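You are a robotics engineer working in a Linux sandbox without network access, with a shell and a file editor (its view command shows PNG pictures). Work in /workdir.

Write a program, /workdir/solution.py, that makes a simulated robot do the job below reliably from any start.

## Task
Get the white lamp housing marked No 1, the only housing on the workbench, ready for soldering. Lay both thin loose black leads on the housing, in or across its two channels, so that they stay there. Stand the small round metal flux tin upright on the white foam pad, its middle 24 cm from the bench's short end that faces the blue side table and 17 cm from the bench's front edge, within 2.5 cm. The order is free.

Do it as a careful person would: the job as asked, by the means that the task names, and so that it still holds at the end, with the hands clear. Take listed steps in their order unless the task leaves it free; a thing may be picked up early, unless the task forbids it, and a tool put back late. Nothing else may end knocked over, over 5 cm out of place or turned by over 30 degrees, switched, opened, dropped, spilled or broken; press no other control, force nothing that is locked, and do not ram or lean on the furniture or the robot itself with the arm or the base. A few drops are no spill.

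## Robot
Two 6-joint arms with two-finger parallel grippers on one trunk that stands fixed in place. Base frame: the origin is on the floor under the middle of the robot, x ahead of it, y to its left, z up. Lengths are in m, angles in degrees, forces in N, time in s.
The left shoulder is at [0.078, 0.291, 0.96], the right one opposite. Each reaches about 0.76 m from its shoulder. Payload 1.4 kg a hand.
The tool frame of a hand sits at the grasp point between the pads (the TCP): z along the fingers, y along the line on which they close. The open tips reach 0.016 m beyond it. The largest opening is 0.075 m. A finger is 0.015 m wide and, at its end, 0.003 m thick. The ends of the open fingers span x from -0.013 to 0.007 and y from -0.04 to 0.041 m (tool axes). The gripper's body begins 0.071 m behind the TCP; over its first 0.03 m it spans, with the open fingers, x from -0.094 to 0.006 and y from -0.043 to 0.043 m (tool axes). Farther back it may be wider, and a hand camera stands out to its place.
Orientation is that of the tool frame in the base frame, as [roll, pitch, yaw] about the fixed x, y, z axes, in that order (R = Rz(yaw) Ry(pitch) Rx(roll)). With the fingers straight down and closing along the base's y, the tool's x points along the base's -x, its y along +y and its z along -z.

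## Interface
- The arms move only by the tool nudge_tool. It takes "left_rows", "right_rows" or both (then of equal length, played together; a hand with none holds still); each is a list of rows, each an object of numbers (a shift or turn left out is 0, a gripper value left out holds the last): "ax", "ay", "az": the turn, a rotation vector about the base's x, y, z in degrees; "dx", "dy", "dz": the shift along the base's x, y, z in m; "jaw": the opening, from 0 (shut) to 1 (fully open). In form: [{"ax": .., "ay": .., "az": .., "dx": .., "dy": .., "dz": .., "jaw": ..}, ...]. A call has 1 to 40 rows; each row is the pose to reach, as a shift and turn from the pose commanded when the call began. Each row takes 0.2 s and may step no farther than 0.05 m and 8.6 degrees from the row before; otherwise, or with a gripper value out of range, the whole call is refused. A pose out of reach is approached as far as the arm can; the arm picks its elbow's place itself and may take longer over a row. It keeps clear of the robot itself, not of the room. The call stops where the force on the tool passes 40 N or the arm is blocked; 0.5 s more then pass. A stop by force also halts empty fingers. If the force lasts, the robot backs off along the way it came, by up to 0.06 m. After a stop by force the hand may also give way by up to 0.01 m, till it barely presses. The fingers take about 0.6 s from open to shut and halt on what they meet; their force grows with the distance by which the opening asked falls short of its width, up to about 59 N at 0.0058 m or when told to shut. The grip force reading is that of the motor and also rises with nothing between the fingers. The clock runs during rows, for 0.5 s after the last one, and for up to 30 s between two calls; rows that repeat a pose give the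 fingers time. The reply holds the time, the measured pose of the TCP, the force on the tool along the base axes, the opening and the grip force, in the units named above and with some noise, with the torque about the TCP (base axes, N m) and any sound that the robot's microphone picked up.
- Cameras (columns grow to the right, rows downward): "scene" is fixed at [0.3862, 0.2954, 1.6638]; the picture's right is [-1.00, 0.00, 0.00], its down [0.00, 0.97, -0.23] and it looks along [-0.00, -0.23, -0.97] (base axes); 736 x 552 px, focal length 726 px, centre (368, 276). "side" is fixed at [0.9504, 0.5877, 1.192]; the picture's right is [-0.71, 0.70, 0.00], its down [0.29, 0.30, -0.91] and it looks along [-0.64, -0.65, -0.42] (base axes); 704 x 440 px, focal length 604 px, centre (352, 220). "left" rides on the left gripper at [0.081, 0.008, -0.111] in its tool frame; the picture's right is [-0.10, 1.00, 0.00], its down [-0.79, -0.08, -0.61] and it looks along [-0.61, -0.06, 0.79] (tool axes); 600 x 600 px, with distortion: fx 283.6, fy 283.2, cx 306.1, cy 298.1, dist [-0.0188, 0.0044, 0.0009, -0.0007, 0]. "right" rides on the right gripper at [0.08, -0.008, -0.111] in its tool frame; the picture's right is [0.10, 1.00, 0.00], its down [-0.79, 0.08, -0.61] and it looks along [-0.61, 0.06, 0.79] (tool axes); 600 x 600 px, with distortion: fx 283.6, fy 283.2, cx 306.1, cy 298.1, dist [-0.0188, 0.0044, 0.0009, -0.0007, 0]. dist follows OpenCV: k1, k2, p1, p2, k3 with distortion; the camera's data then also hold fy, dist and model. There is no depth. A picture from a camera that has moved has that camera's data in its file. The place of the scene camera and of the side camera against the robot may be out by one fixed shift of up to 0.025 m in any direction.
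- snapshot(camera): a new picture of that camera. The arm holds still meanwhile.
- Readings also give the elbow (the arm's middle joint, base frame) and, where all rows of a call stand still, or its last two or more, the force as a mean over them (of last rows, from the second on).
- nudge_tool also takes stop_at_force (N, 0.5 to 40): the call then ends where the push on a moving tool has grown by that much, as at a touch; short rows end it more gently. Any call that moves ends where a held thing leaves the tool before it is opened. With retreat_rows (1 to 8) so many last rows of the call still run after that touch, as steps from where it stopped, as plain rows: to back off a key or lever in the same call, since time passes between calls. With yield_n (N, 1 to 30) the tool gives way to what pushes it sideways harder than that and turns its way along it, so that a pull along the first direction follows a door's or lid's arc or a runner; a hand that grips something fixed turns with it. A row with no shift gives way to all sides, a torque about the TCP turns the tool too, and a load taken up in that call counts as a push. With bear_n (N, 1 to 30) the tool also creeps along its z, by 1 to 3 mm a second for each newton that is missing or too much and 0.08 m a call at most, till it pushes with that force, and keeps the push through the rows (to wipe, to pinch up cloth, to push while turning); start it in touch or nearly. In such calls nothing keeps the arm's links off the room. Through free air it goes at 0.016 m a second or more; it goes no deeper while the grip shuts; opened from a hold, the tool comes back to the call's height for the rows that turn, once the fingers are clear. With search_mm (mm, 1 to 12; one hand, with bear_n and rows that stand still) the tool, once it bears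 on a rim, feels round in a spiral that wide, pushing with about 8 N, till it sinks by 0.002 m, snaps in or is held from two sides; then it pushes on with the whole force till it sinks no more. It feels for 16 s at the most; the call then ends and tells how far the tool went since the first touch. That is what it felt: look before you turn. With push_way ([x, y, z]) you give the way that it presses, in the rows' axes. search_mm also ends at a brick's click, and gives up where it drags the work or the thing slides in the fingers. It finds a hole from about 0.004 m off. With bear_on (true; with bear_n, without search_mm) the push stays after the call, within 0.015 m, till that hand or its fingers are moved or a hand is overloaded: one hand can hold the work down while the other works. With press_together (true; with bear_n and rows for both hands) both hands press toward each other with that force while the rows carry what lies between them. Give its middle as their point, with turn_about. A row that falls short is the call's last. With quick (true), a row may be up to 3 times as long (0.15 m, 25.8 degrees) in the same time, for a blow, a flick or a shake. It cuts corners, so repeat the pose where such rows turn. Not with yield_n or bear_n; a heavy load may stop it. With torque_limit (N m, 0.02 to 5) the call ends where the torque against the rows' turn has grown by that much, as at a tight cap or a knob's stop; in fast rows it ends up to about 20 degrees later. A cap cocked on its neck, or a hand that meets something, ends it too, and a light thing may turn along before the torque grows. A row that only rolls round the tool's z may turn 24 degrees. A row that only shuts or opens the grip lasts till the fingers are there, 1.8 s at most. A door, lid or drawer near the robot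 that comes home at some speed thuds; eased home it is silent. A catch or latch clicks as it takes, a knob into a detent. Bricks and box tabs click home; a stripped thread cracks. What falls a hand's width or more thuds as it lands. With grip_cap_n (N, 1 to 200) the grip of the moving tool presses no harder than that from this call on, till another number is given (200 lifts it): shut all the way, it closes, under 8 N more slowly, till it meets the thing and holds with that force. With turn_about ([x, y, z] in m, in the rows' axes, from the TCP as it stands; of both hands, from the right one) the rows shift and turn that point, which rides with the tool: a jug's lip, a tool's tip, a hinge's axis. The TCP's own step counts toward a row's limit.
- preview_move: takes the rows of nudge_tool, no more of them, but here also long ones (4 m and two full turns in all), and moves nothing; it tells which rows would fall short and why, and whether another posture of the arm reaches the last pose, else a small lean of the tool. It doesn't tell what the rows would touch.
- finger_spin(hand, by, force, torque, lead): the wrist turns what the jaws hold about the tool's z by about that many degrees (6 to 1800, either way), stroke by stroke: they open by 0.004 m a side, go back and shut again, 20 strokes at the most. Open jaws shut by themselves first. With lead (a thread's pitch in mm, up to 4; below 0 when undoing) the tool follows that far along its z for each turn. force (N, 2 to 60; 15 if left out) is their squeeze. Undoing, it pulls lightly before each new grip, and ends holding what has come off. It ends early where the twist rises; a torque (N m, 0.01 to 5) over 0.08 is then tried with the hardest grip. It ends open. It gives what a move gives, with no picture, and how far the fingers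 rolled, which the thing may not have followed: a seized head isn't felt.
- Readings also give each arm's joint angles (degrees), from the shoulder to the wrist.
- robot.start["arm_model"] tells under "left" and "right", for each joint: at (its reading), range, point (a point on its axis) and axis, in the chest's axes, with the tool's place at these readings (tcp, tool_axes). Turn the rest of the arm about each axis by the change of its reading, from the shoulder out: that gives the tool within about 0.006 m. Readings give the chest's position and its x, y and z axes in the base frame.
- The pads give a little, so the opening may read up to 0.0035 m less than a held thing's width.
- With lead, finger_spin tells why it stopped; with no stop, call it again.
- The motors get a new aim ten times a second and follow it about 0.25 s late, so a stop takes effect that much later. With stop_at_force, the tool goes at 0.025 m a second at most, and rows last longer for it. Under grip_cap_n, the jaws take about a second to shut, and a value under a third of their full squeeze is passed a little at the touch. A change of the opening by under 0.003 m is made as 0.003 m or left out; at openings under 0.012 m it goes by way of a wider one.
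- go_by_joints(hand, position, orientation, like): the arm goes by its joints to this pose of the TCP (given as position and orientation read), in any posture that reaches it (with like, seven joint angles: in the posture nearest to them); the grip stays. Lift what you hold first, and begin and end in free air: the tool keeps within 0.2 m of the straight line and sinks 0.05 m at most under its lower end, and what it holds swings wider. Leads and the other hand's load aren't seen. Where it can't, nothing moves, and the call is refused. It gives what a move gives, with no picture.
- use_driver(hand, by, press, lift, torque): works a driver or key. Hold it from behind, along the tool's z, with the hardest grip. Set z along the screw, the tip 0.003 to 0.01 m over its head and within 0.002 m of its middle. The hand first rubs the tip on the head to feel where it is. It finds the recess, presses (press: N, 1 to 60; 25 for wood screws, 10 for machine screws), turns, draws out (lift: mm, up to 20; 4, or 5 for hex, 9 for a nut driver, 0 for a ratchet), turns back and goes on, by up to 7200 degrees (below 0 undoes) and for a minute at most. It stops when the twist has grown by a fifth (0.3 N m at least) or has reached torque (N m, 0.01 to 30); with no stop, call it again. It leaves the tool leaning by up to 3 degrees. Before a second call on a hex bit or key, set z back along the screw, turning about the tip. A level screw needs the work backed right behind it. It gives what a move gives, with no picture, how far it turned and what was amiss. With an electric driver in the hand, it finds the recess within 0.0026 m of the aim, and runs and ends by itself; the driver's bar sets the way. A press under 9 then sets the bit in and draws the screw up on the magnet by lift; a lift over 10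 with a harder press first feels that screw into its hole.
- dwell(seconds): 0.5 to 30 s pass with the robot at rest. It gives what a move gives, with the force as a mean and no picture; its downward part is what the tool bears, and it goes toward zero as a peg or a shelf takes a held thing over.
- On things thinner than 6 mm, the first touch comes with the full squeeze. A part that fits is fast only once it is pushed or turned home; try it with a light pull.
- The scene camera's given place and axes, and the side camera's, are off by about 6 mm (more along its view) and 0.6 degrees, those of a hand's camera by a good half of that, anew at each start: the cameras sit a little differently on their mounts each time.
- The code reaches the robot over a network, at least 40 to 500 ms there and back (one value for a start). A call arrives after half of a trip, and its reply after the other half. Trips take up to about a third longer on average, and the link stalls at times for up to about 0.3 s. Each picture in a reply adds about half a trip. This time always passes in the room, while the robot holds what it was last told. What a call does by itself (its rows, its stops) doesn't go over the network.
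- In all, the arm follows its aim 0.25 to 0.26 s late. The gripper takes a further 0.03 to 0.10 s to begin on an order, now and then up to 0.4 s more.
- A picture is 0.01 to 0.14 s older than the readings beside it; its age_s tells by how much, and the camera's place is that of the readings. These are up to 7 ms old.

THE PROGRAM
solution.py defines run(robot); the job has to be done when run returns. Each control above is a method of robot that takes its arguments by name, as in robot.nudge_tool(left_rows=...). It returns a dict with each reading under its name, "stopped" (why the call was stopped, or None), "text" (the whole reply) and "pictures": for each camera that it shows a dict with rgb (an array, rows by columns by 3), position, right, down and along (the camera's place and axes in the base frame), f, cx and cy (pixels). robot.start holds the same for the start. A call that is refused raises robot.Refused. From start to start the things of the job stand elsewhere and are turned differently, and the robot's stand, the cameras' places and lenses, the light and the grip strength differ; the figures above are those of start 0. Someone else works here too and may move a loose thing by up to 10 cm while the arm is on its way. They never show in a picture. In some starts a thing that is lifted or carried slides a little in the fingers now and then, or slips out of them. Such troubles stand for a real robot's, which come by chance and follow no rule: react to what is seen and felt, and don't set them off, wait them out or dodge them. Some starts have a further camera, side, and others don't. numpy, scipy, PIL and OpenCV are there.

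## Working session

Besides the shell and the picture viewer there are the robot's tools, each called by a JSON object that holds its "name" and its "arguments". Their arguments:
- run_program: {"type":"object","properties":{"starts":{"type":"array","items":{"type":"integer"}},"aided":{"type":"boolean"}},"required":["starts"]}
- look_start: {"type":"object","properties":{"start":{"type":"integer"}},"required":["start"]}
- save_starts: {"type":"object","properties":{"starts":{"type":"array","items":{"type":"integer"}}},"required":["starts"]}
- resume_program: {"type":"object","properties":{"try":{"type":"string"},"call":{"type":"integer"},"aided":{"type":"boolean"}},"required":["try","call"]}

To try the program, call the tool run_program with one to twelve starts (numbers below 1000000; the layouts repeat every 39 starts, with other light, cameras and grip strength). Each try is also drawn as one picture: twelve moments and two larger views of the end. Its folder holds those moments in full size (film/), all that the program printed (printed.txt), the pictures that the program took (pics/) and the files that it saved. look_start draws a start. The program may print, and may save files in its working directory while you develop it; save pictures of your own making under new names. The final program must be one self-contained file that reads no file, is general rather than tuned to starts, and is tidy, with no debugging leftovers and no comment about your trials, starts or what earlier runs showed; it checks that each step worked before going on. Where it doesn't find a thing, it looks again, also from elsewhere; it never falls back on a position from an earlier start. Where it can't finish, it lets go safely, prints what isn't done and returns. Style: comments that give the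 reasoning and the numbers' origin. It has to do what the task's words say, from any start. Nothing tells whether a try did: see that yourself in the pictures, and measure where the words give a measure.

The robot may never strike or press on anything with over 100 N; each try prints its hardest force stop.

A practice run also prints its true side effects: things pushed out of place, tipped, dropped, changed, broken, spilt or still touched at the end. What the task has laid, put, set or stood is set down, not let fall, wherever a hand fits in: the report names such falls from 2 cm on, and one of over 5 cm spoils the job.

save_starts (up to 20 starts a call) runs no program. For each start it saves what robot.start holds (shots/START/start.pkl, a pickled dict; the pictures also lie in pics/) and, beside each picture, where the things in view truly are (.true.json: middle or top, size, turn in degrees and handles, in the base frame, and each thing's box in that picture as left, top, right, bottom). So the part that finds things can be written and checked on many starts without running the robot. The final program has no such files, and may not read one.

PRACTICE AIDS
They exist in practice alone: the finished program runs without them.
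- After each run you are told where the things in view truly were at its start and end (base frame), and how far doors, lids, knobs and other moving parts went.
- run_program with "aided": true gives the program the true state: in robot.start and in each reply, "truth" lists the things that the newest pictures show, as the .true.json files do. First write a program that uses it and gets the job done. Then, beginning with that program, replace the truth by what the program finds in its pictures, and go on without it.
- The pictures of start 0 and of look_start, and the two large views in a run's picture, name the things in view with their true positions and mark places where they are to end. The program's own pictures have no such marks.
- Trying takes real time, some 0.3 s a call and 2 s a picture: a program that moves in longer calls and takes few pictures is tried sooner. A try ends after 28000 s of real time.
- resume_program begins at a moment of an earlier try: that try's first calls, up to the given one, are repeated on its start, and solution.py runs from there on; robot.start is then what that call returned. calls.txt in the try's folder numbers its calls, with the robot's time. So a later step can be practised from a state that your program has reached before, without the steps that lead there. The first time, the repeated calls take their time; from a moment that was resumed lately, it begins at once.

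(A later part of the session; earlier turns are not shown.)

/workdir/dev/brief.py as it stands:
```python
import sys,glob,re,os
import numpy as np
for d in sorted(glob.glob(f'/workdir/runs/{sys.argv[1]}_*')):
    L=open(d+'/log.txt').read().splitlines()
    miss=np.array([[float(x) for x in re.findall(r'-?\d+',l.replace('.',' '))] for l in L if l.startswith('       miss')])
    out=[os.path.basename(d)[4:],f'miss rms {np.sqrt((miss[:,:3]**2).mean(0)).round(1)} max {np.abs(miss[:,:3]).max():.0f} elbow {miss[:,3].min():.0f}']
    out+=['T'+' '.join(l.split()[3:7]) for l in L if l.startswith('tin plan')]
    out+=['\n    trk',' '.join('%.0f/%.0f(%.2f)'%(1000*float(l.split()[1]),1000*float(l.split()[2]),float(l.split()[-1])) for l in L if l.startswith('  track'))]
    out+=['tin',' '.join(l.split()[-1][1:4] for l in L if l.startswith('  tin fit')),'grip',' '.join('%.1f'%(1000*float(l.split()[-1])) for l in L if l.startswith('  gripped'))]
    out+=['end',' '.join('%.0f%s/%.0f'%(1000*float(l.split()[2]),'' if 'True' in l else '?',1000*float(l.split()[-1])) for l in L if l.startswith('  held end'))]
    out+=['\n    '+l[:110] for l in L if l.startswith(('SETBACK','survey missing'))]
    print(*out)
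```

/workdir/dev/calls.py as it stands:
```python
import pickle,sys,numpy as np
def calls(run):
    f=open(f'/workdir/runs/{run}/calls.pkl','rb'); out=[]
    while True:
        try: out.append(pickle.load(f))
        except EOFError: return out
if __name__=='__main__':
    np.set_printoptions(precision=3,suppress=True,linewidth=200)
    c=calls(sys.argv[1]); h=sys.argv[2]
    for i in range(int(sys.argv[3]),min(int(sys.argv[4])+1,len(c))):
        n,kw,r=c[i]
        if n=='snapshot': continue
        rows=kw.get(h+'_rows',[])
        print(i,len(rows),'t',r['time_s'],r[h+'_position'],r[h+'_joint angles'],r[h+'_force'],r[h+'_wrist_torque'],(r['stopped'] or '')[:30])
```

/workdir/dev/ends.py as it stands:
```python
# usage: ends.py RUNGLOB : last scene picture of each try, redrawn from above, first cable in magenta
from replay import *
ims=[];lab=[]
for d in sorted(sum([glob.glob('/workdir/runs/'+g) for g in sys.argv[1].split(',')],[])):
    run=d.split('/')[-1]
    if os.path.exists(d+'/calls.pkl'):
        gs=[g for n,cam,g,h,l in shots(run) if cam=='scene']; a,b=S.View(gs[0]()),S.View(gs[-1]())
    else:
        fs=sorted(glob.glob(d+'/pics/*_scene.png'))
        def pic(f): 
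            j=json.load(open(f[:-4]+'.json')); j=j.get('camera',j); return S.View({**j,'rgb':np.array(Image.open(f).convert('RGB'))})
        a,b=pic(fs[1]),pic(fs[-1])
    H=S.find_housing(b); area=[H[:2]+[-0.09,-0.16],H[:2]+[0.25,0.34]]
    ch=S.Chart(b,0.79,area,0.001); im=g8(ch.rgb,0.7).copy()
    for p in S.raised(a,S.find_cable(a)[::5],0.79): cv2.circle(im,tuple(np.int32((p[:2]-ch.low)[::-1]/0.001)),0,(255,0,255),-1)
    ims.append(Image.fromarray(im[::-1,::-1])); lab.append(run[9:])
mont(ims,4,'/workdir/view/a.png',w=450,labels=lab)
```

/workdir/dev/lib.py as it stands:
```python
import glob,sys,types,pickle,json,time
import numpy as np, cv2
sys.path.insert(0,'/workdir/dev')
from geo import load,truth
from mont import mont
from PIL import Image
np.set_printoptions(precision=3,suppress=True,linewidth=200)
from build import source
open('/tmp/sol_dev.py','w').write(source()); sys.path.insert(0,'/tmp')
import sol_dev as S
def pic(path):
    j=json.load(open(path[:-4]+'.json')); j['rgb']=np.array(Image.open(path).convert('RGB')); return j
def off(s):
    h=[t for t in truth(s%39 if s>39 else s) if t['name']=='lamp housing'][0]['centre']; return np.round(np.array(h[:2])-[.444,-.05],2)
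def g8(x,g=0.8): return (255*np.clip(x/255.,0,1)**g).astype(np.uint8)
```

{"name": "run_program", "arguments": {"starts": [226,227,228,229,230,231,232,233,234,235,236,237]}}

```text
start 226: the program ran to its end; ended at 143 s after 83 calls; force stops 0; side effects: none; picture: runs/023_start226/film.png
truly, at the start (base frame, m): connector lead middle [0.52, 0.125, 0.767], turned 13.0 degrees; lamp housing middle [0.444, 0.0, 0.786], turned -88.0 degrees; connector lead middle [0.487, 0.277, 0.764], turned 81.0 degrees; flux tin middle [0.582, -0.059, 0.783], turned -70.0 degrees; white foam pad top [0.56, 0.26, 0.762], turned -90.0 degrees; led strip middle [0.443, -0.18, 0.761], turned -90.0 degrees; led strip middle [0.478, -0.172, 0.762], turned -91.0 degrees; led strip middle [0.487, -0.167, 0.766], turned -90.0 degrees; led strip middle [0.492, -0.146, 0.761], turned 87.0 degrees; led strip middle [0.452, -0.21, 0.763], turned 94.0 degrees; led strip middle [0.461, -0.211, 0.764], turned -88.0 degrees; led strip middle [0.478, -0.198, 0.766], turned -90.0 degrees; led strip middle [0.503, -0.172, 0.763], turned 89.0 degrees; led strip middle [0.516, -0.169, 0.761], turned -90.0 degrees; led strip middle [0.518, -0.181, 0.765], turned 106.0 degrees; led strip middle [0.526, -0.166, 0.763], turned -92.0 degrees
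truly, at the end (base frame, m): connector lead middle [0.432, 0.02, 0.808], turned 43.0 degrees; lamp housing middle [0.444, 0.0, 0.786], turned -88.0 degrees; connector lead middle [0.437, -0.009, 0.81], turned -168.0 degrees; flux tin middle [0.564, 0.211, 0.773], turned -69.0 degrees; white foam pad top [0.56, 0.26, 0.762], turned -90.0 degrees; board offcut middle [0.449, -0.401, 0.761], turned 173.0 degrees; board offcut middle [0.472, -0.419, 0.761], turned -96.0 degrees; board offcut middle [0.481, -0.437, 0.761], turned -124.0 degrees; tip thermometer middle [0.505, -0.695, 0.775], turned -90.0 degrees; insulation scrap middle [0.445, -0.33, 0.761], turned -178.0 degrees; insulation scrap middle [0.492, -0.388, 0.761], turned -122.0 degrees; led strip panel middle [0.536, -0.536, 0.761], turned -95.0 degrees; insulation scrap middle [0.466, -0.317, 0.761], turned -170.0 degrees; board offcut middle [0.473, -0.323, 0.761], turned -176.0 degrees; wire stripper handle middle [0.497, -0.339, 0.765], turned to -0.0 degrees (shut 38.0, open 0.0)
truly, parts that move: wire stripper handle turns from 38 (shut) to 0 (open) degrees: -0 at the start, -0 to -0 on the way, -0 at the end; soldering iron switch turns from -11 (shut) to 11 (open) degrees: 11 at the start, 11 to 11 on the way, 11 at the end; housing carton front flap turns from 0 (shut) to 130 (open) degrees: -0 at the start, -0 to -0 on the way, -0 at the end
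Done: both leads lie on the housing and the tin stands at its place.

start 227: the program ran to its end; ended at 253 s after 122 calls; force stops 0; side effects: none; picture: runs/023_start227/film.png
truly, at the start (base frame, m): connector lead middle [0.495, 0.078, 0.767], turned -1.0 degrees; lamp housing middle [0.444, -0.05, 0.786], turned -88.0 degrees; connector lead middle [0.564, 0.216, 0.764], turned 17.0 degrees; flux tin middle [0.582, -0.109, 0.783], turned -70.0 degrees; white foam pad top [0.56, 0.21, 0.762], turned -90.0 degrees; led strip middle [0.443, -0.23, 0.761], turned -90.0 degrees; soldering iron plug middle [0.459, 0.2, 0.665], turned -90.0 degrees; led strip middle [0.492, -0.196, 0.761], turned 87.0 degrees; led strip middle [0.478, -0.222, 0.762], turned -91.0 degrees; led strip middle [0.487, -0.217, 0.766], turned -90.0 degrees; led strip middle [0.452, -0.26, 0.763], turned 94.0 degrees; led strip middle [0.461, -0.261, 0.764], turned -88.0 degrees; led strip middle [0.478, -0.248, 0.766], turned -90.0 degrees; led strip middle [0.503, -0.222, 0.763], turned 89.0 degrees; led strip middle [0.516, -0.219, 0.761], turned -90.0 degrees; led strip middle [0.518, -0.231, 0.765], turned 106.0 degrees
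truly, at the end (base frame, m): connector lead middle [0.437, -0.068, 0.809], turned 19.0 degrees; lamp housing middle [0.444, -0.05, 0.786], turned -88.0 degrees; connector lead middle [0.442, -0.04, 0.809], turned -4.0 degrees; flux tin middle [0.564, 0.162, 0.773], turned -70.0 degrees; white foam pad top [0.56, 0.21, 0.762], turned -90.0 degrees; board offcut middle [0.449, -0.451, 0.761], turned 173.0 degrees; board offcut middle [0.472, -0.469, 0.761], turned -96.0 degrees; board offcut middle [0.481, -0.487, 0.761], turned -124.0 degrees; board offcut middle [0.473, -0.373, 0.761], turned -176.0 degrees; wire stripper handle middle [0.497, -0.389, 0.765], turned to -0.0 degrees (shut 38.0, open 0.0); insulation scrap middle [0.459, -0.338, 0.761], turned -107.0 degrees; insulation scrap middle [0.474, -0.353, 0.761], turned -92.0 degrees; led strip panel middle [0.536, -0.586, 0.761], turned -95.0 degrees; insulation scrap middle [0.478, -0.346, 0.761], turned -70.0 degrees; tip thermometer middle [0.505, -0.745, 0.775], turned -90.0 degrees; led strip middle [0.452, -0.26, 0.763], turned 94.0 degrees
truly, parts that move: wire stripper handle turns from 38 (shut) to 0 (open) degrees: -0 at the start, -0 to -0 on the way, -0 at the end; housing carton front flap turns from 0 (shut) to 130 (open) degrees: -0 at the start, -0 to -0 on the way, -0 at the end
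Setback: the thing slipped from the fingers
Done: both leads lie on the housing and the tin stands at its place.

start 228: the program ran to its end; ended at 212 s after 108 calls; force stops 0; side effects: none; picture: runs/023_start228/film.png
truly, at the start (base frame, m): connector lead middle [0.554, 0.109, 0.767], turned 42.0 degrees; lamp housing middle [0.494, -0.05, 0.786], turned -88.0 degrees; connector lead middle [0.585, 0.253, 0.764], turned 46.0 degrees; flux tin middle [0.632, -0.109, 0.783], turned -70.0 degrees; white foam pad top [0.61, 0.21, 0.762], turned -90.0 degrees; soldering iron plug middle [0.509, 0.2, 0.665], turned -90.0 degrees; led strip middle [0.493, -0.23, 0.761], turned -90.0 degrees; led strip middle [0.502, -0.26, 0.763], turned 94.0 degrees; led strip middle [0.528, -0.222, 0.762], turned -91.0 degrees; led strip middle [0.511, -0.261, 0.764], turned -88.0 degrees; led strip middle [0.537, -0.217, 0.766], turned -90.0 degrees; led strip middle [0.542, -0.196, 0.761], turned 87.0 degrees; led strip middle [0.528, -0.248, 0.766], turned -90.0 degrees; led strip middle [0.553, -0.222, 0.763], turned 89.0 degrees; led strip middle [0.566, -0.219, 0.761], turned -90.0 degrees; led strip middle [0.568, -0.231, 0.765], turned 106.0 degrees
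truly, at the end (base frame, m): connector lead middle [0.493, -0.068, 0.81], turned 19.0 degrees; lamp housing middle [0.494, -0.05, 0.786], turned -88.0 degrees; connector lead middle [0.489, -0.038, 0.809], turned -5.0 degrees; flux tin middle [0.62, 0.17, 0.773], turned -87.0 degrees; white foam pad top [0.61, 0.21, 0.762], turned -90.0 degrees; board offcut middle [0.499, -0.451, 0.761], turned 173.0 degrees; board offcut middle [0.522, -0.469, 0.761], turned -96.0 degrees; board offcut middle [0.531, -0.487, 0.761], turned -124.0 degrees; board offcut middle [0.523, -0.373, 0.761], turned -176.0 degrees; insulation scrap middle [0.509, -0.338, 0.761], turned -107.0 degrees; wire stripper handle middle [0.547, -0.389, 0.765], turned to -0.0 degrees (shut 38.0, open 0.0); insulation scrap middle [0.524, -0.353, 0.761], turned -92.0 degrees; led strip panel middle [0.586, -0.586, 0.761], turned -95.0 degrees
truly, parts that move: wire stripper handle turns from 38 (shut) to 0 (open) degrees: -0 at the start, -0 to -0 on the way, -0 at the end; housing carton front flap turns from 0 (shut) to 130 (open) degrees: -0 at the start, -0 to -0 on the way, -0 at the end
Done: both leads lie on the housing and the tin stands at its place.

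start 229: the program ran to its end; ended at 198 s after 105 calls; force stops 0; side effects: none; picture: runs/023_start229/film.png
truly, at the start (base frame, m): connector lead middle [0.536, 0.103, 0.767], turned 3.0 degrees; lamp housing middle [0.494, -0.05, 0.786], turned -88.0 degrees; connector lead middle [0.606, 0.231, 0.764], turned -172.0 degrees; flux tin middle [0.632, -0.109, 0.783], turned -70.0 degrees; white foam pad top [0.61, 0.21, 0.762], turned -90.0 degrees; led strip middle [0.493, -0.23, 0.761], turned -90.0 degrees; led strip middle [0.502, -0.26, 0.763], turned 94.0 degrees; led strip middle [0.528, -0.222, 0.762], turned -91.0 degrees; led strip middle [0.511, -0.261, 0.764], turned -88.0 degrees; led strip middle [0.537, -0.217, 0.766], turned -90.0 degrees; led strip middle [0.542, -0.196, 0.761], turned 87.0 degrees; led strip middle [0.528, -0.248, 0.766], turned -90.0 degrees; led strip middle [0.553, -0.221, 0.763], turned 89.0 degrees; led strip middle [0.566, -0.219, 0.761], turned -90.0 degrees; led strip middle [0.568, -0.231, 0.765], turned 106.0 degrees; led strip middle [0.576, -0.216, 0.763], turned -92.0 degrees
truly, at the end (base frame, m): connector lead middle [0.489, -0.071, 0.809], turned 28.0 degrees; lamp housing middle [0.494, -0.05, 0.786], turned -88.0 degrees; connector lead middle [0.488, -0.016, 0.81], turned -165.0 degrees; flux tin middle [0.612, 0.166, 0.773], turned -90.0 degrees; white foam pad top [0.61, 0.21, 0.762], turned -90.0 degrees; board offcut middle [0.499, -0.451, 0.761], turned 173.0 degrees; board offcut middle [0.522, -0.469, 0.761], turned -96.0 degrees; board offcut middle [0.531, -0.487, 0.761], turned -124.0 degrees; board offcut middle [0.523, -0.373, 0.761], turned -176.0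 degrees; insulation scrap middle [0.509, -0.338, 0.761], turned -107.0 degrees; wire stripper handle middle [0.547, -0.389, 0.765], turned to -0.0 degrees (shut 38.0, open 0.0); insulation scrap middle [0.524, -0.353, 0.761], turned -92.0 degrees; insulation scrap middle [0.528, -0.346, 0.761], turned -70.0 degrees; led strip panel middle [0.586, -0.586, 0.761], turned -95.0 degrees
truly, parts that move: wire stripper handle turns from 38 (shut) to 0 (open) degrees: -0 at the start, -0 to -0 on the way, -0 at the end; housing carton front flap turns from 0 (shut) to 130 (open) degrees: -0 at the start, -0 to -0 on the way, -0 at the end
Done: both leads lie on the housing and the tin stands at its place.

start 230: the program ran to its end; ended at 168 s after 83 calls; force stops 0; side effects: none; picture: runs/023_start230/film.png
truly, at the start (base frame, m): connector lead middle [0.631, 0.063, 0.769], turned -1.0 degrees; lamp housing middle [0.494, -0.1, 0.786], turned -88.0 degrees; connector lead middle [0.627, 0.206, 0.764], turned 134.0 degrees; flux tin middle [0.632, -0.159, 0.783], turned -70.0 degrees; white foam pad top [0.61, 0.16, 0.762], turned -90.0 degrees; led strip middle [0.493, -0.28, 0.761], turned -90.0 degrees; led strip middle [0.542, -0.246, 0.761], turned 87.0 degrees; led strip middle [0.528, -0.272, 0.762], turned -91.0 degrees; led strip middle [0.537, -0.267, 0.766], turned -90.0 degrees; led strip middle [0.502, -0.31, 0.763], turned 94.0 degrees; led strip middle [0.511, -0.311, 0.764], turned -88.0 degrees; led strip middle [0.528, -0.298, 0.766], turned -90.0 degrees; led strip middle [0.552, -0.272, 0.763], turned 89.0 degrees; led strip middle [0.566, -0.269, 0.761], turned -90.0 degrees; led strip middle [0.568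, -0.281, 0.765], turned 106.0 degrees; led strip middle [0.576, -0.266, 0.763], turned -92.0 degrees
truly, at the end (base frame, m): connector lead middle [0.493, -0.119, 0.812], turned 16.0 degrees; lamp housing middle [0.494, -0.1, 0.786], turned -88.0 degrees; connector lead middle [0.5, -0.072, 0.811], turned -179.0 degrees; flux tin middle [0.617, 0.107, 0.773], turned -71.0 degrees; white foam pad top [0.61, 0.16, 0.762], turned -90.0 degrees; board offcut middle [0.499, -0.501, 0.761], turned 173.0 degrees; board offcut middle [0.522, -0.519, 0.761], turned -96.0 degrees; board offcut middle [0.531, -0.537, 0.761], turned -124.0 degrees; insulation scrap middle [0.516, -0.417, 0.761], turned -170.0 degrees; board offcut middle [0.523, -0.423, 0.761], turned -176.0 degrees; insulation scrap middle [0.509, -0.388, 0.761], turned -107.0 degrees; insulation scrap middle [0.542, -0.488, 0.761], turned -122.0 degrees; insulation scrap middle [0.524, -0.403, 0.761], turned -92.0 degrees; wire stripper handle middle [0.547, -0.439, 0.765], turned to -0.0 degrees (shut 38.0, open 0.0); led strip middle [0.502, -0.31, 0.763], turned 94.0 degrees; led strip middle [0.511, -0.311, 0.764], turned -88.0 degrees
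truly, parts that move: wire stripper handle turns from 38 (shut) to 0 (open) degrees: -0 at the start, -0 to -0 on the way, -0 at the end; housing carton front flap turns from 0 (shut) to 130 (open) degrees: -0 at the start, -0 to -0 on the way, -0 at the end
Done: both leads lie on the housing and the tin stands at its place.

start 231: the program ran to its end; ended at 183 s after 84 calls; force stops 0; side effects: none; picture: runs/023_start231/film.png
truly, at the start (base frame, m): connector lead middle [0.576, 0.053, 0.767], turned 172.0 degrees; lamp housing middle [0.494, -0.1, 0.786], turned -88.0 degrees; connector lead middle [0.567, 0.172, 0.764], turned 2.0 degrees; flux tin middle [0.632, -0.159, 0.783], turned -70.0 degrees; white foam pad top [0.61, 0.16, 0.762], turned -90.0 degrees; led strip middle [0.493, -0.28, 0.761], turned -90.0 degrees; led strip middle [0.502, -0.31, 0.763], turned 94.0 degrees; led strip middle [0.528, -0.272, 0.762], turned -91.0 degrees; led strip middle [0.537, -0.267, 0.766], turned -90.0 degrees; led strip middle [0.511, -0.311, 0.764], turned -88.0 degrees; led strip middle [0.542, -0.246, 0.761], turned 87.0 degrees; led strip middle [0.528, -0.298, 0.766], turned -90.0 degrees; led strip middle [0.552, -0.272, 0.763], turned 89.0 degrees; soldering iron plug middle [0.509, 0.15, 0.665], turned -90.0 degrees; led strip middle [0.566, -0.269, 0.761], turned -90.0 degrees; led strip middle [0.568, -0.281, 0.765], turned 106.0 degrees
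truly, at the end (base frame, m): connector lead middle [0.492, -0.087, 0.815], turned -139.0 degrees; lamp housing middle [0.495, -0.101, 0.786], turned -88.0 degrees; connector lead middle [0.492, -0.137, 0.809], turned -15.0 degrees; flux tin middle [0.611, 0.112, 0.773], turned -62.0 degrees; white foam pad top [0.61, 0.16, 0.762], turned -90.0 degrees; board offcut middle [0.499, -0.501, 0.761], turned 173.0 degrees; board offcut middle [0.522, -0.519, 0.761], turned -96.0 degrees; board offcut middle [0.531, -0.537, 0.761], turned -124.0 degrees; insulation scrap middle [0.516, -0.417, 0.761], turned -170.0 degrees; board offcut middle [0.523, -0.423, 0.761], turned -176.0 degrees; insulation scrap middle [0.509, -0.388, 0.761], turned -107.0 degrees; insulation scrap middle [0.524, -0.403, 0.761], turned -92.0 degrees; wire stripper handle middle [0.547, -0.439, 0.765], turned to -0.0 degrees (shut 38.0, open 0.0); led strip middle [0.502, -0.31, 0.763], turned 94.0 degrees
truly, parts that move: wire stripper handle turns from 38 (shut) to 0 (open) degrees: -0 at the start, -0 to -0 on the way, -0 at the end; housing carton front flap turns from 0 (shut) to 130 (open) degrees: -0 at the start, -0 to -0 on the way, -0 at the end
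Done: both leads lie on the housing and the tin stands at its place.

start 232: the program ran to its end; ended at 178 s after 83 calls; force stops 0; side effects: none; picture: runs/023_start232/film.png
truly, at the start (base frame, m): connector lead middle [0.498, 0.169, 0.767], turned 33.0 degrees; lamp housing middle [0.444, -0.05, 0.786], turned -88.0 degrees; connector lead middle [0.501, 0.122, 0.764], turned 0.0 degrees; flux tin middle [0.582, -0.109, 0.783], turned -70.0 degrees; white foam pad top [0.56, 0.21, 0.762], turned -90.0 degrees; led strip middle [0.443, -0.23, 0.761], turned -90.0 degrees; led strip middle [0.478, -0.222, 0.762], turned -91.0 degrees; led strip middle [0.452, -0.26, 0.763], turned 94.0 degrees; led strip middle [0.487, -0.217, 0.766], turned -90.0 degrees; led strip middle [0.492, -0.196, 0.761], turned 87.0 degrees; led strip middle [0.461, -0.261, 0.764], turned -88.0 degrees; led strip middle [0.478, -0.248, 0.766], turned -90.0 degrees; led strip middle [0.503, -0.222, 0.763], turned 89.0 degrees; led strip middle [0.516, -0.219, 0.761], turned -90.0 degrees; led strip middle [0.518, -0.231, 0.765], turned 106.0 degrees; led strip middle [0.526, -0.216, 0.763], turned -92.0 degrees
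truly, at the end (base frame, m): connector lead middle [0.441, -0.071, 0.811], turned 17.0 degrees; lamp housing middle [0.444, -0.052, 0.786], turned -88.0 degrees; connector lead middle [0.444, -0.041, 0.809], turned -2.0 degrees; flux tin middle [0.565, 0.172, 0.773], turned -56.0 degrees; white foam pad top [0.56, 0.21, 0.762], turned -90.0 degrees; board offcut middle [0.449, -0.451, 0.761], turned 173.0 degrees; board offcut middle [0.472, -0.469, 0.761], turned -96.0 degrees; board offcut middle [0.481, -0.487, 0.761], turned -124.0 degrees; insulation scrap middle [0.492, -0.438, 0.761], turned -122.0 degrees; insulation scrap middle [0.466, -0.367, 0.761], turned -170.0 degrees; board offcut middle [0.473, -0.373, 0.761], turned -176.0 degrees; wire stripper handle middle [0.497, -0.389, 0.765], turned to -0.0 degrees (shut 38.0, open 0.0); insulation scrap middle [0.459, -0.338, 0.761], turned -107.0 degrees; insulation scrap middle [0.474, -0.353, 0.761], turned -92.0 degrees; led strip panel middle [0.536, -0.586, 0.761], turned -95.0 degrees; insulation scrap middle [0.478, -0.346, 0.761], turned -70.0 degrees
truly, parts that move: wire stripper handle turns from 38 (shut) to 0 (open) degrees: -0 at the start, -0 to -0 on the way, -0 at the end; housing carton front flap turns from 0 (shut) to 130 (open) degrees: -0 at the start, -0 to -0 on the way, -0 at the end
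Done: both leads lie on the housing and the tin stands at its place.

start 233: the program ran to its end; ended at 152 s after 85 calls; force stops 0; side effects: none; picture: runs/023_start233/film.png
truly, at the start (base frame, m): connector lead middle [0.539, 0.041, 0.767], turned -1.0 degrees; lamp housing middle [0.494, -0.1, 0.786], turned -88.0 degrees; connector lead middle [0.626, 0.142, 0.764], turned -125.0 degrees; flux tin middle [0.632, -0.159, 0.783], turned -70.0 degrees; white foam pad top [0.61, 0.16, 0.762], turned -90.0 degrees; led strip middle [0.493, -0.28, 0.761], turned -90.0 degrees; led strip middle [0.528, -0.272, 0.762], turned -91.0 degrees; led strip middle [0.542, -0.246, 0.761], turned 87.0 degrees; led strip middle [0.537, -0.267, 0.766], turned -90.0 degrees; led strip middle [0.502, -0.31, 0.763], turned 94.0 degrees; led strip middle [0.511, -0.311, 0.764], turned -88.0 degrees; led strip middle [0.528, -0.298, 0.766], turned -90.0 degrees; led strip middle [0.552, -0.272, 0.763], turned 89.0 degrees; led strip middle [0.566, -0.269, 0.761], turned -90.0 degrees; led strip middle [0.568, -0.281, 0.765], turned 106.0 degrees; led strip middle [0.576, -0.266, 0.763], turned -92.0 degrees
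truly, at the end (base frame, m): connector lead middle [0.49, -0.083, 0.81], turned 27.0 degrees; lamp housing middle [0.494, -0.1, 0.786], turned -88.0 degrees; connector lead middle [0.5, -0.112, 0.811], turned -176.0 degrees; flux tin middle [0.612, 0.116, 0.773], turned -81.0 degrees; white foam pad top [0.61, 0.16, 0.762], turned -90.0 degrees; board offcut middle [0.499, -0.501, 0.761], turned 173.0 degrees; board offcut middle [0.522, -0.519, 0.761], turned -96.0 degrees; board offcut middle [0.531, -0.537, 0.761], turned -124.0 degrees; board offcut middle [0.523, -0.423, 0.761], turned -176.0 degrees; wire stripper handle middle [0.547, -0.439, 0.765], turned to -0.0 degrees (shut 38.0, open 0.0); insulation scrap middle [0.528, -0.396, 0.761], turned -70.0 degrees; led strip middle [0.502, -0.31, 0.763], turned 94.0 degrees; insulation scrap middle [0.558, -0.404, 0.761], turned -39.0 degrees
truly, parts that move: wire stripper handle turns from 38 (shut) to 0 (open) degrees: -0 at the start, -0 to -0 on the way, -0 at the end; soldering iron switch turns from -11 (shut) to 11 (open) degrees: 11 at the start, 11 to 11 on the way, 11 at the end; housing carton front flap turns from 0 (shut) to 130 (open) degrees: -0 at the start, -0 to -0 on the way, -0 at the end
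Done: both leads lie on the housing and the tin stands at its place.

start 234: the program ran to its end; ended at 144 s after 82 calls; force stops 0; side effects: none; picture: runs/023_start234/film.png
truly, at the start (base frame, m): connector lead middle [0.565, 0.125, 0.767], turned 47.0 degrees; lamp housing middle [0.444, -0.05, 0.786], turned -88.0 degrees; connector lead middle [0.558, 0.222, 0.764], turned -4.0 degrees; flux tin middle [0.582, -0.109, 0.783], turned -70.0 degrees; white foam pad top [0.56, 0.21, 0.762], turned -90.0 degrees; led strip middle [0.443, -0.23, 0.761], turned -90.0 degrees; led strip middle [0.478, -0.222, 0.762], turned -91.0 degrees; led strip middle [0.492, -0.196, 0.761], turned 87.0 degrees; led strip middle [0.487, -0.217, 0.766], turned -90.0 degrees; led strip middle [0.452, -0.26, 0.763], turned 94.0 degrees; led strip middle [0.461, -0.261, 0.764], turned -88.0 degrees; led strip middle [0.478, -0.248, 0.766], turned -90.0 degrees; soldering iron plug middle [0.459, 0.2, 0.665], turned -90.0 degrees; led strip middle [0.503, -0.222, 0.763], turned 89.0 degrees; soldering iron switch middle [0.459, 0.1, 0.669], turned to 11.0 degrees (shut -11.0, open 11.0); led strip middle [0.516, -0.219, 0.761], turned -90.0 degrees
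truly, at the end (base frame, m): connector lead middle [0.439, -0.07, 0.81], turned 30.0 degrees; lamp housing middle [0.444, -0.053, 0.786], turned -88.0 degrees; connector lead middle [0.446, -0.039, 0.81], turned 1.0 degrees; flux tin middle [0.561, 0.165, 0.773], turned -79.0 degrees; white foam pad top [0.56, 0.21, 0.762], turned -90.0 degrees; board offcut middle [0.449, -0.451, 0.761], turned 173.0 degrees; board offcut middle [0.472, -0.469, 0.761], turned -96.0 degrees; board offcut middle [0.481, -0.487, 0.761], turned -124.0 degrees; board offcut middle [0.473, -0.373, 0.761], turned -176.0 degrees; wire stripper handle middle [0.497, -0.389, 0.765], turned to -0.0 degrees (shut 38.0, open 0.0); insulation scrap middle [0.459, -0.338, 0.761], turned -107.0 degrees; led strip panel middle [0.536, -0.586, 0.761], turned -95.0 degrees; insulation scrap middle [0.478, -0.346, 0.761], turned -70.0 degrees; tip thermometer middle [0.505, -0.745, 0.775], turned -90.0 degrees; insulation scrap middle [0.508, -0.354, 0.761], turned -39.0 degrees; led strip middle [0.452, -0.26, 0.763], turned 94.0 degrees
truly, parts that move: soldering iron switch turns from -11 (shut) to 11 (open) degrees: 11 at the start, 11 to 11 on the way, 11 at the end; wire stripper handle turns from 38 (shut) to 0 (open) degrees: -0 at the start, -0 to -0 on the way, -0 at the end; housing carton front flap turns from 0 (shut) to 130 (open) degrees: -0 at the start, -0 to -0 on the way, -0 at the end
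Done: both leads lie on the housing and the tin stands at its place.

start 235: the program ran to its end; ended at 147 s after 84 calls; force stops 0; side effects: none; picture: runs/023_start235/film.png
truly, at the start (base frame, m): connector lead middle [0.538, 0.107, 0.767], turned 42.0 degrees; lamp housing middle [0.444, -0.05, 0.786], turned -88.0 degrees; connector lead middle [0.64, 0.186, 0.764], turned -179.0 degrees; flux tin middle [0.582, -0.109, 0.783], turned -70.0 degrees; white foam pad top [0.56, 0.21, 0.762], turned -90.0 degrees; led strip middle [0.443, -0.23, 0.761], turned -90.0 degrees; led strip middle [0.478, -0.222, 0.762], turned -91.0 degrees; led strip middle [0.487, -0.217, 0.766], turned -90.0 degrees; led strip middle [0.492, -0.196, 0.761], turned 87.0 degrees; led strip middle [0.452, -0.26, 0.763], turned 94.0 degrees; led strip middle [0.461, -0.261, 0.764], turned -88.0 degrees; led strip middle [0.478, -0.248, 0.766], turned -90.0 degrees; led strip middle [0.503, -0.222, 0.763], turned 89.0 degrees; led strip middle [0.516, -0.219, 0.761], turned -90.0 degrees; led strip middle [0.518, -0.231, 0.765], turned 106.0 degrees; led strip middle [0.526, -0.216, 0.763], turned -92.0 degrees
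truly, at the end (base frame, m): connector lead middle [0.434, -0.027, 0.809], turned 31.0 degrees; lamp housing middle [0.444, -0.05, 0.786], turned -88.0 degrees; connector lead middle [0.444, -0.058, 0.811], turned -169.0 degrees; flux tin middle [0.561, 0.163, 0.773], turned -87.0 degrees; white foam pad top [0.56, 0.21, 0.762], turned -90.0 degrees; board offcut middle [0.449, -0.451, 0.761], turned 173.0 degrees; board offcut middle [0.472, -0.469, 0.761], turned -96.0 degrees; board offcut middle [0.481, -0.487, 0.761], turned -124.0 degrees; board offcut middle [0.473, -0.373, 0.761], turned -176.0 degrees; wire stripper handle middle [0.497, -0.389, 0.765], turned to -0.0 degrees (shut 38.0, open 0.0); insulation scrap middle [0.459, -0.338, 0.761], turned -107.0 degrees; led strip panel middle [0.536, -0.586, 0.761], turned -95.0 degrees; tip thermometer middle [0.505, -0.745, 0.775], turned -90.0 degrees; led strip middle [0.452, -0.26, 0.763], turned 94.0 degrees; led strip middle [0.461, -0.261, 0.764], turned -88.0 degrees
truly, parts that move: wire stripper handle turns from 38 (shut) to 0 (open) degrees: -0 at the start, -0 to -0 on the way, -0 at the end; housing carton front flap turns from 0 (shut) to 130 (open) degrees: -0 at the start, -0 to -0 on the way, -0 at the end
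Done: both leads lie on the housing and the tin stands at its place.

start 236: the program ran to its end; ended at 227 s after 105 calls; force stops 0; side effects: none; picture: runs/023_start236/film.png
truly, at the start (base frame, m): connector lead middle [0.613, 0.072, 0.767], turned 66.0 degrees; lamp housing middle [0.494, -0.1, 0.786], turned -88.0 degrees; connector lead middle [0.542, 0.163, 0.764], turned -173.0 degrees; flux tin middle [0.632, -0.159, 0.783], turned -70.0 degrees; white foam pad top [0.61, 0.16, 0.762], turned -90.0 degrees; soldering iron plug middle [0.509, 0.15, 0.665], turned -90.0 degrees; led strip middle [0.493, -0.28, 0.761], turned -90.0 degrees; led strip middle [0.542, -0.246, 0.761], turned 87.0 degrees; led strip middle [0.528, -0.272, 0.762], turned -91.0 degrees; led strip middle [0.537, -0.267, 0.766], turned -90.0 degrees; led strip middle [0.502, -0.31, 0.763], turned 94.0 degrees; led strip middle [0.511, -0.311, 0.764], turned -88.0 degrees; led strip middle [0.528, -0.298, 0.766], turned -90.0 degrees; led strip middle [0.552, -0.272, 0.763], turned 89.0 degrees; led strip middle [0.566, -0.269, 0.761], turned -90.0 degrees; led strip middle [0.568, -0.281, 0.765], turned 106.0 degrees
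truly, at the end (base frame, m): connector lead middle [0.486, -0.123, 0.814], turned 26.0 degrees; lamp housing middle [0.495, -0.1, 0.786], turned -88.0 degrees; connector lead middle [0.494, -0.07, 0.811], turned -174.0 degrees; flux tin middle [0.613, 0.12, 0.773], turned -90.0 degrees; white foam pad top [0.61, 0.16, 0.762], turned -90.0 degrees; board offcut middle [0.499, -0.501, 0.761], turned 173.0 degrees; board offcut middle [0.522, -0.519, 0.761], turned -96.0 degrees; board offcut middle [0.531, -0.537, 0.761], turned -124.0 degrees; board offcut middle [0.523, -0.423, 0.761], turned -176.0 degrees; wire stripper handle middle [0.547, -0.439, 0.765], turned to -0.0 degrees (shut 38.0, open 0.0); led strip middle [0.502, -0.31, 0.763], turned 94.0 degrees
truly, parts that move: wire stripper handle turns from 38 (shut) to 0 (open) degrees: -0 at the start, -0 to -0 on the way, -0 at the end; soldering iron switch turns from -11 (shut) to 11 (open) degrees: 11 at the start, 11 to 11 on the way, 11 at the end; housing carton front flap turns from 0 (shut) to 130 (open) degrees: -0 at the start, -0 to -0 on the way, -0 at the end
Done: both leads lie on the housing and the tin stands at its place.

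start 237: the program ran to its end; ended at 155 s after 84 calls; force stops 0; side effects: none; picture: runs/023_start237/film.png
truly, at the start (base frame, m): connector lead middle [0.515, 0.073, 0.767], turned 11.0 degrees; lamp housing middle [0.444, -0.05, 0.786], turned -88.0 degrees; connector lead middle [0.497, 0.178, 0.764], turned 150.0 degrees; flux tin middle [0.582, -0.109, 0.783], turned -70.0 degrees; white foam pad top [0.56, 0.21, 0.762], turned -90.0 degrees; led strip middle [0.443, -0.23, 0.761], turned -90.0 degrees; led strip middle [0.492, -0.196, 0.761], turned 87.0 degrees; led strip middle [0.478, -0.222, 0.762], turned -91.0 degrees; led strip middle [0.487, -0.217, 0.766], turned -90.0 degrees; led strip middle [0.452, -0.26, 0.763], turned 94.0 degrees; led strip middle [0.461, -0.261, 0.764], turned -88.0 degrees; led strip middle [0.478, -0.248, 0.766], turned -90.0 degrees; led strip middle [0.503, -0.222, 0.763], turned 89.0 degrees; led strip middle [0.516, -0.219, 0.761], turned -90.0 degrees; led strip middle [0.518, -0.231, 0.765], turned 106.0 degrees; led strip middle [0.526, -0.216, 0.763], turned -92.0 degrees
truly, at the end (base frame, m): connector lead middle [0.436, -0.069, 0.809], turned 35.0 degrees; lamp housing middle [0.444, -0.05, 0.786], turned -88.0 degrees; connector lead middle [0.438, -0.019, 0.81], turned -168.0 degrees; flux tin middle [0.56, 0.163, 0.773], turned -74.0 degrees; white foam pad top [0.56, 0.21, 0.762], turned -90.0 degrees; board offcut middle [0.449, -0.451, 0.761], turned 173.0 degrees; board offcut middle [0.472, -0.469, 0.761], turned -96.0 degrees; board offcut middle [0.481, -0.487, 0.761], turned -124.0 degrees; insulation scrap middle [0.492, -0.438, 0.761], turned -122.0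 degrees; board offcut middle [0.473, -0.373, 0.761], turned -176.0 degrees; led strip panel middle [0.536, -0.586, 0.761], turned -95.0 degrees; wire stripper handle middle [0.497, -0.389, 0.765], turned to -0.0 degrees (shut 38.0, open 0.0); insulation scrap middle [0.459, -0.338, 0.761], turned -107.0 degrees; insulation scrap middle [0.474, -0.353, 0.761], turned -92.0 degrees; insulation scrap middle [0.482, -0.362, 0.761], turned -83.0 degrees; insulation scrap middle [0.478, -0.346, 0.761], turned -70.0 degrees
truly, parts that move: wire stripper handle turns from 38 (shut) to 0 (open) degrees: -0 at the start, -0 to -0 on the way, -0 at the end; housing carton front flap turns from 0 (shut) to 130 (open) degrees: -0 at the start, -0 to -0 on the way, -0 at the end
Done: both leads lie on the housing and the tin stands at its place.
```

```bash
cd /workdir/dev; python3 brief.py 023; python3 ends.py '023_*'
```

```text
start226 miss rms [1.4 1.2 2.2] max 7 elbow 31 Tleft -1 (-66, 37) 
    trk -5/-5(1.00) 2/-1(1.00) 0/-3(1.00) 0/-1(1.00) tin .63 .61 .63 grip 2.5 2.9 4.3 end 68/70 58/70
start227 miss rms [1.8 1.4 2.7] max 6 elbow 41 Tright 1 (48, 49) Tright -1 (12, 49) Tleft -1 (-84, 19) 
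    trk -10/-7(1.00) -7/-2(0.98) 10/1(0.99) 2/1(0.98) tin .70 .73 .75 .71 .80 .79 .67 .68 .66 grip 2.5 2.8 4.5 3.6 2.8 end 62/70 46/70 
    SETBACK the thing slipped from the fingers
start228 miss rms [1.7 1.5 2.9] max 9 elbow 32 Tright 1 (48, 49) Tleft 1 (12, 25) 
    trk 0/0(1.00) -7/-0(0.99) 5/0(1.00) -3/2(1.00) tin .69 .75 .76 .62 .64 .63 grip 2.7 2.7 3.7 3.4 end 50/58 64/70
start229 miss rms [2.1 1.5 3. ] max 9 elbow 29 Tright 1 (48, 49) Tleft 1 (6, 25) 
    trk -5/3(1.00) 5/-1(1.00) 10/-5(0.99) -3/0(1.00) tin .70 .74 .75 .63 .65 .65 grip 2.3 2.3 4.7 3.1 end 58/58 46/70
start230 miss rms [1.7 1.6 3.3] max 8 elbow 30 Tright 1 (42, 49) 
    trk 5/-11(1.00) 2/-3(1.00) -5/-4(1.00) 2/-2(1.00) tin .71 .72 .74 grip 2.4 2.6 4.0 end 58/58 54/58
start231 miss rms [1.9 1.5 3.1] max 8 elbow 39 Tright 1 (42, 49) 
    trk -10/-4(1.00) 5/-3(1.00) -5/0(0.98) 5/3(1.00) tin .69 .73 .76 grip 2.5 2.3 1.8 end 48/58 46/58
start232 miss rms [1.7 1.4 2. ] max 5 elbow 32 Tright 1 (36, 46) 
    trk -10/-3(1.00) 2/-2(1.00) 15/1(1.00) -2/2(1.00) tin .69 .68 .67 grip 2.5 2.8 3.0 end 74/70 72/70
start233 miss rms [1.8 1.7 2.7] max 7 elbow 33 Tright 1 (48, 49) 
    trk 0/-4(1.00) 0/-2(1.00) 5/1(1.00) -7/3(1.00) tin .69 .75 .78 grip 2.6 2.6 2.9 end 46/58 62/58
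start234 miss rms [1.7 1.2 2.7] max 6 elbow 36 Tright 1 (48, 49) 
    trk 0/-7(0.99) -3/-2(1.00) 10/-1(1.00) -3/2(1.00) tin .70 .77 .80 grip 2.5 2.5 3.7 end 70/70 62/70
start235 miss rms [1.4 1.2 2.3] max 6 elbow 31 Tright 1 (60, 49) 
    trk 5/-1(1.00) 0/1(1.00) 0/1(1.00) -3/3(0.99) tin .69 .74 .79 grip 2.8 2.4 2.4 end 62/70 54/58
start236 miss rms [1.8 1.5 2.7] max 7 elbow 38 Tright 1 (48, 49) Tleft 1 (-6, 31) 
    trk -15/1(1.00) 0/-3(0.99) -10/3(0.99) -7/-4(0.97) tin .70 .74 .76 .62 .67 .69 grip 2.5 2.2 4.3 4.3 end 60/70 34/58
start237 miss rms [1.9 2.  2.7] max 7 elbow 32 Tright 1 (48, 49) 
    trk 5/0(0.99) -3/-2(1.00) 5/-1(0.99) -5/1(1.00) tin .69 .76 .77 grip 2.5 2.7 4.4 end 66/70 60/70
```

View /workdir/view/a.png

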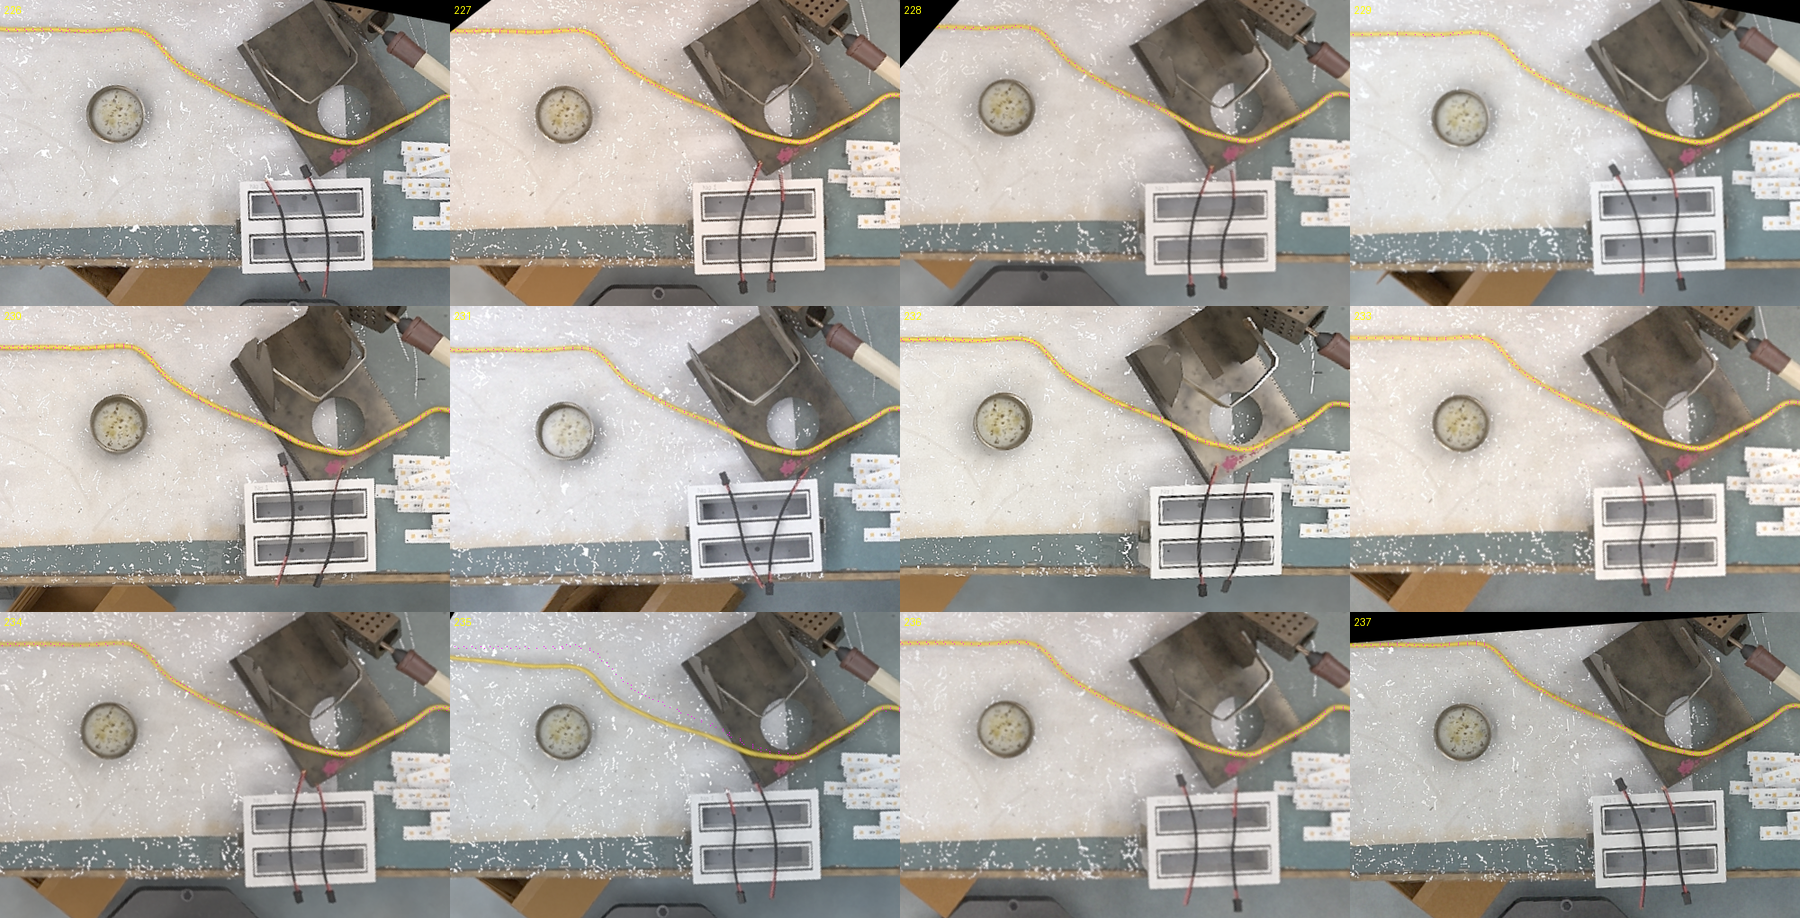

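```bash
cd /workdir/dev; cat replay.py; python3 resurvey.py '022_*' 1
```

```text
from lib import *
from calls import calls
import re,os
class FakeRobot: pass
def shots(run):
    """yield n, camera, picture, hand (state at the time), following log lines"""
    c=calls(run); d=f'/workdir/runs/{run}'
    fs=[f for f in sorted(glob.glob(d+'/pics/*.png')) if '/000_' not in f]
    L=open(d+'/log.txt').read().splitlines()
    r=FakeRobot(); r.start=c[0][2]; H={h:S.Hand(r,h) for h in('left','right')}
    for l in L:
        if l.startswith('mount'): H[l.split()[1]].mount=vec(l)
    k=0
    si=[i for i,l in enumerate(L) if l.startswith('shift')]; done=not si
    for n,(name,kw,rep) in enumerate(c):
        if name=='nudge_tool':
            for h in H:
                if h+'_rows' in kw: H[h].note(rep)
        if name=='snapshot':
            cam=kw['camera']; f=fs[k]; k+=1; assert cam in f
            i=L.index(f'    pic #{n} {cam}'); j=i+1
            while j<len(L) and not L[j].startswith(('    pic','      #')): j+=1
            if not done and i>si[0]: H['left'].correct(0.7*(vec(L[si[0]],1)[2]-S.HOUSING_Z)*S.UP); done=True
            def get(f=f,p=rep['pictures'][cam]): return {**p,'rgb':np.array(Image.open(f).convert('RGB'))}
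            yield n,cam,get,H.get(cam),L[i+1:j]
def vec(l,k=0): return np.array([float(x) for x in re.findall(r'\[([^\]]*)\]',l)[k].split()])
022_start216 0+2(143,z0)(128,z0) 1+1(128,z0) 2+0 2+0 2+0 2+0 5.0s
022_start217 0+2(140,z0)(127,z0) 0+2(140,z0)(126,z0) 1+1(126,z49) 1+1(92,z49) 1+1(139,z0) 2+0 1+2(78,z49)(81,z10) 1+2(101,z49)(79,z10) 1+3(128,z0)(92,z0)(79,z10) 2+0 4.2s
022_start218 0+2(139,z0)(124,z0) 0+2(167,z0)(126,z0) 1+1(141,z0) 2+0 2+0 2+0 2+0 4.0s
022_start219 0+2(142,z0)(130,z0) 1+1(142,z0) 2+0 1+1(136,z49) 2+0 2+0 2+0 4.5s
022_start220 0+2(143,z0)(128,z0) 0+2(178,z0)(147,z0) 1+1(147,z0) 2+0 2+0 2+0 2+0 3.4s
022_start221 0+2(141,z0)(130,z0) 0+2(144,z0)(130,z0) 1+1(130,z0) 2+0 2+0 2+0 2+0 4.0s
022_start222 0+2(141,z0)(126,z0) 0+2(142,z0)(125,z0) 1+1(127,z0) 1+0 1+0 1+0 1+3(154,z0)(137,z10)(77,z10) 1+3(152,z0)(137,z10)(78,z10) 1+3(152,z0)(137,z10)(78,z10) 1+3(152,z0)(137,z10)(78,z10) 1+3(152,z0)(137,z10)(78,z10) 1+3(154,z0)(137,z10)(78,z10) 1+3(152,z0)(137,z10)(78,z10) 4.2s
022_start223 0+2(145,z0)(130,z0) 0+2(145,z0)(136,z10) 1+1(134,z0) 1+1(129,z49) 0+1(128,z49) 0+1(128,z49) 0+1(150,z0) 0+1(149,z0) 0+1(147,z0) 0+1(149,z0) 0+1(147,z0) 0+1(147,z0) 0+1(148,z0) 0+1(147,z0) 0+1(148,z0) 0+1(143,z0) 0+1(143,z0) 0+1(139,z0) 0+1(137,z0) 4.2s
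022_start224 0+2(138,z0)(124,z0) 0+2(143,z0)(100,z0) 1+0 1+0 1+2(118,z10)(102,z0) 1+3(174,z0)(118,z10)(114,z0) 1+2(148,z10)(118,z10) 1+2(146,z10)(118,z10) 1+2(146,z10)(118,z10) 1+2(146,z10)(118,z10) 1+2(148,z10)(118,z0) 1+2(148,z10)(118,z0) 1+2(148,z10)(118,z0) 1+3(180,z0)(171,z10)(118,z10) 4.7s
022_start225 0+2(136,z0)(126,z0) 0+2(141,z49)(126,z0) 1+1(136,z49) 1+1(142,z0) 2+0 2+0 2+0 4.2s
```

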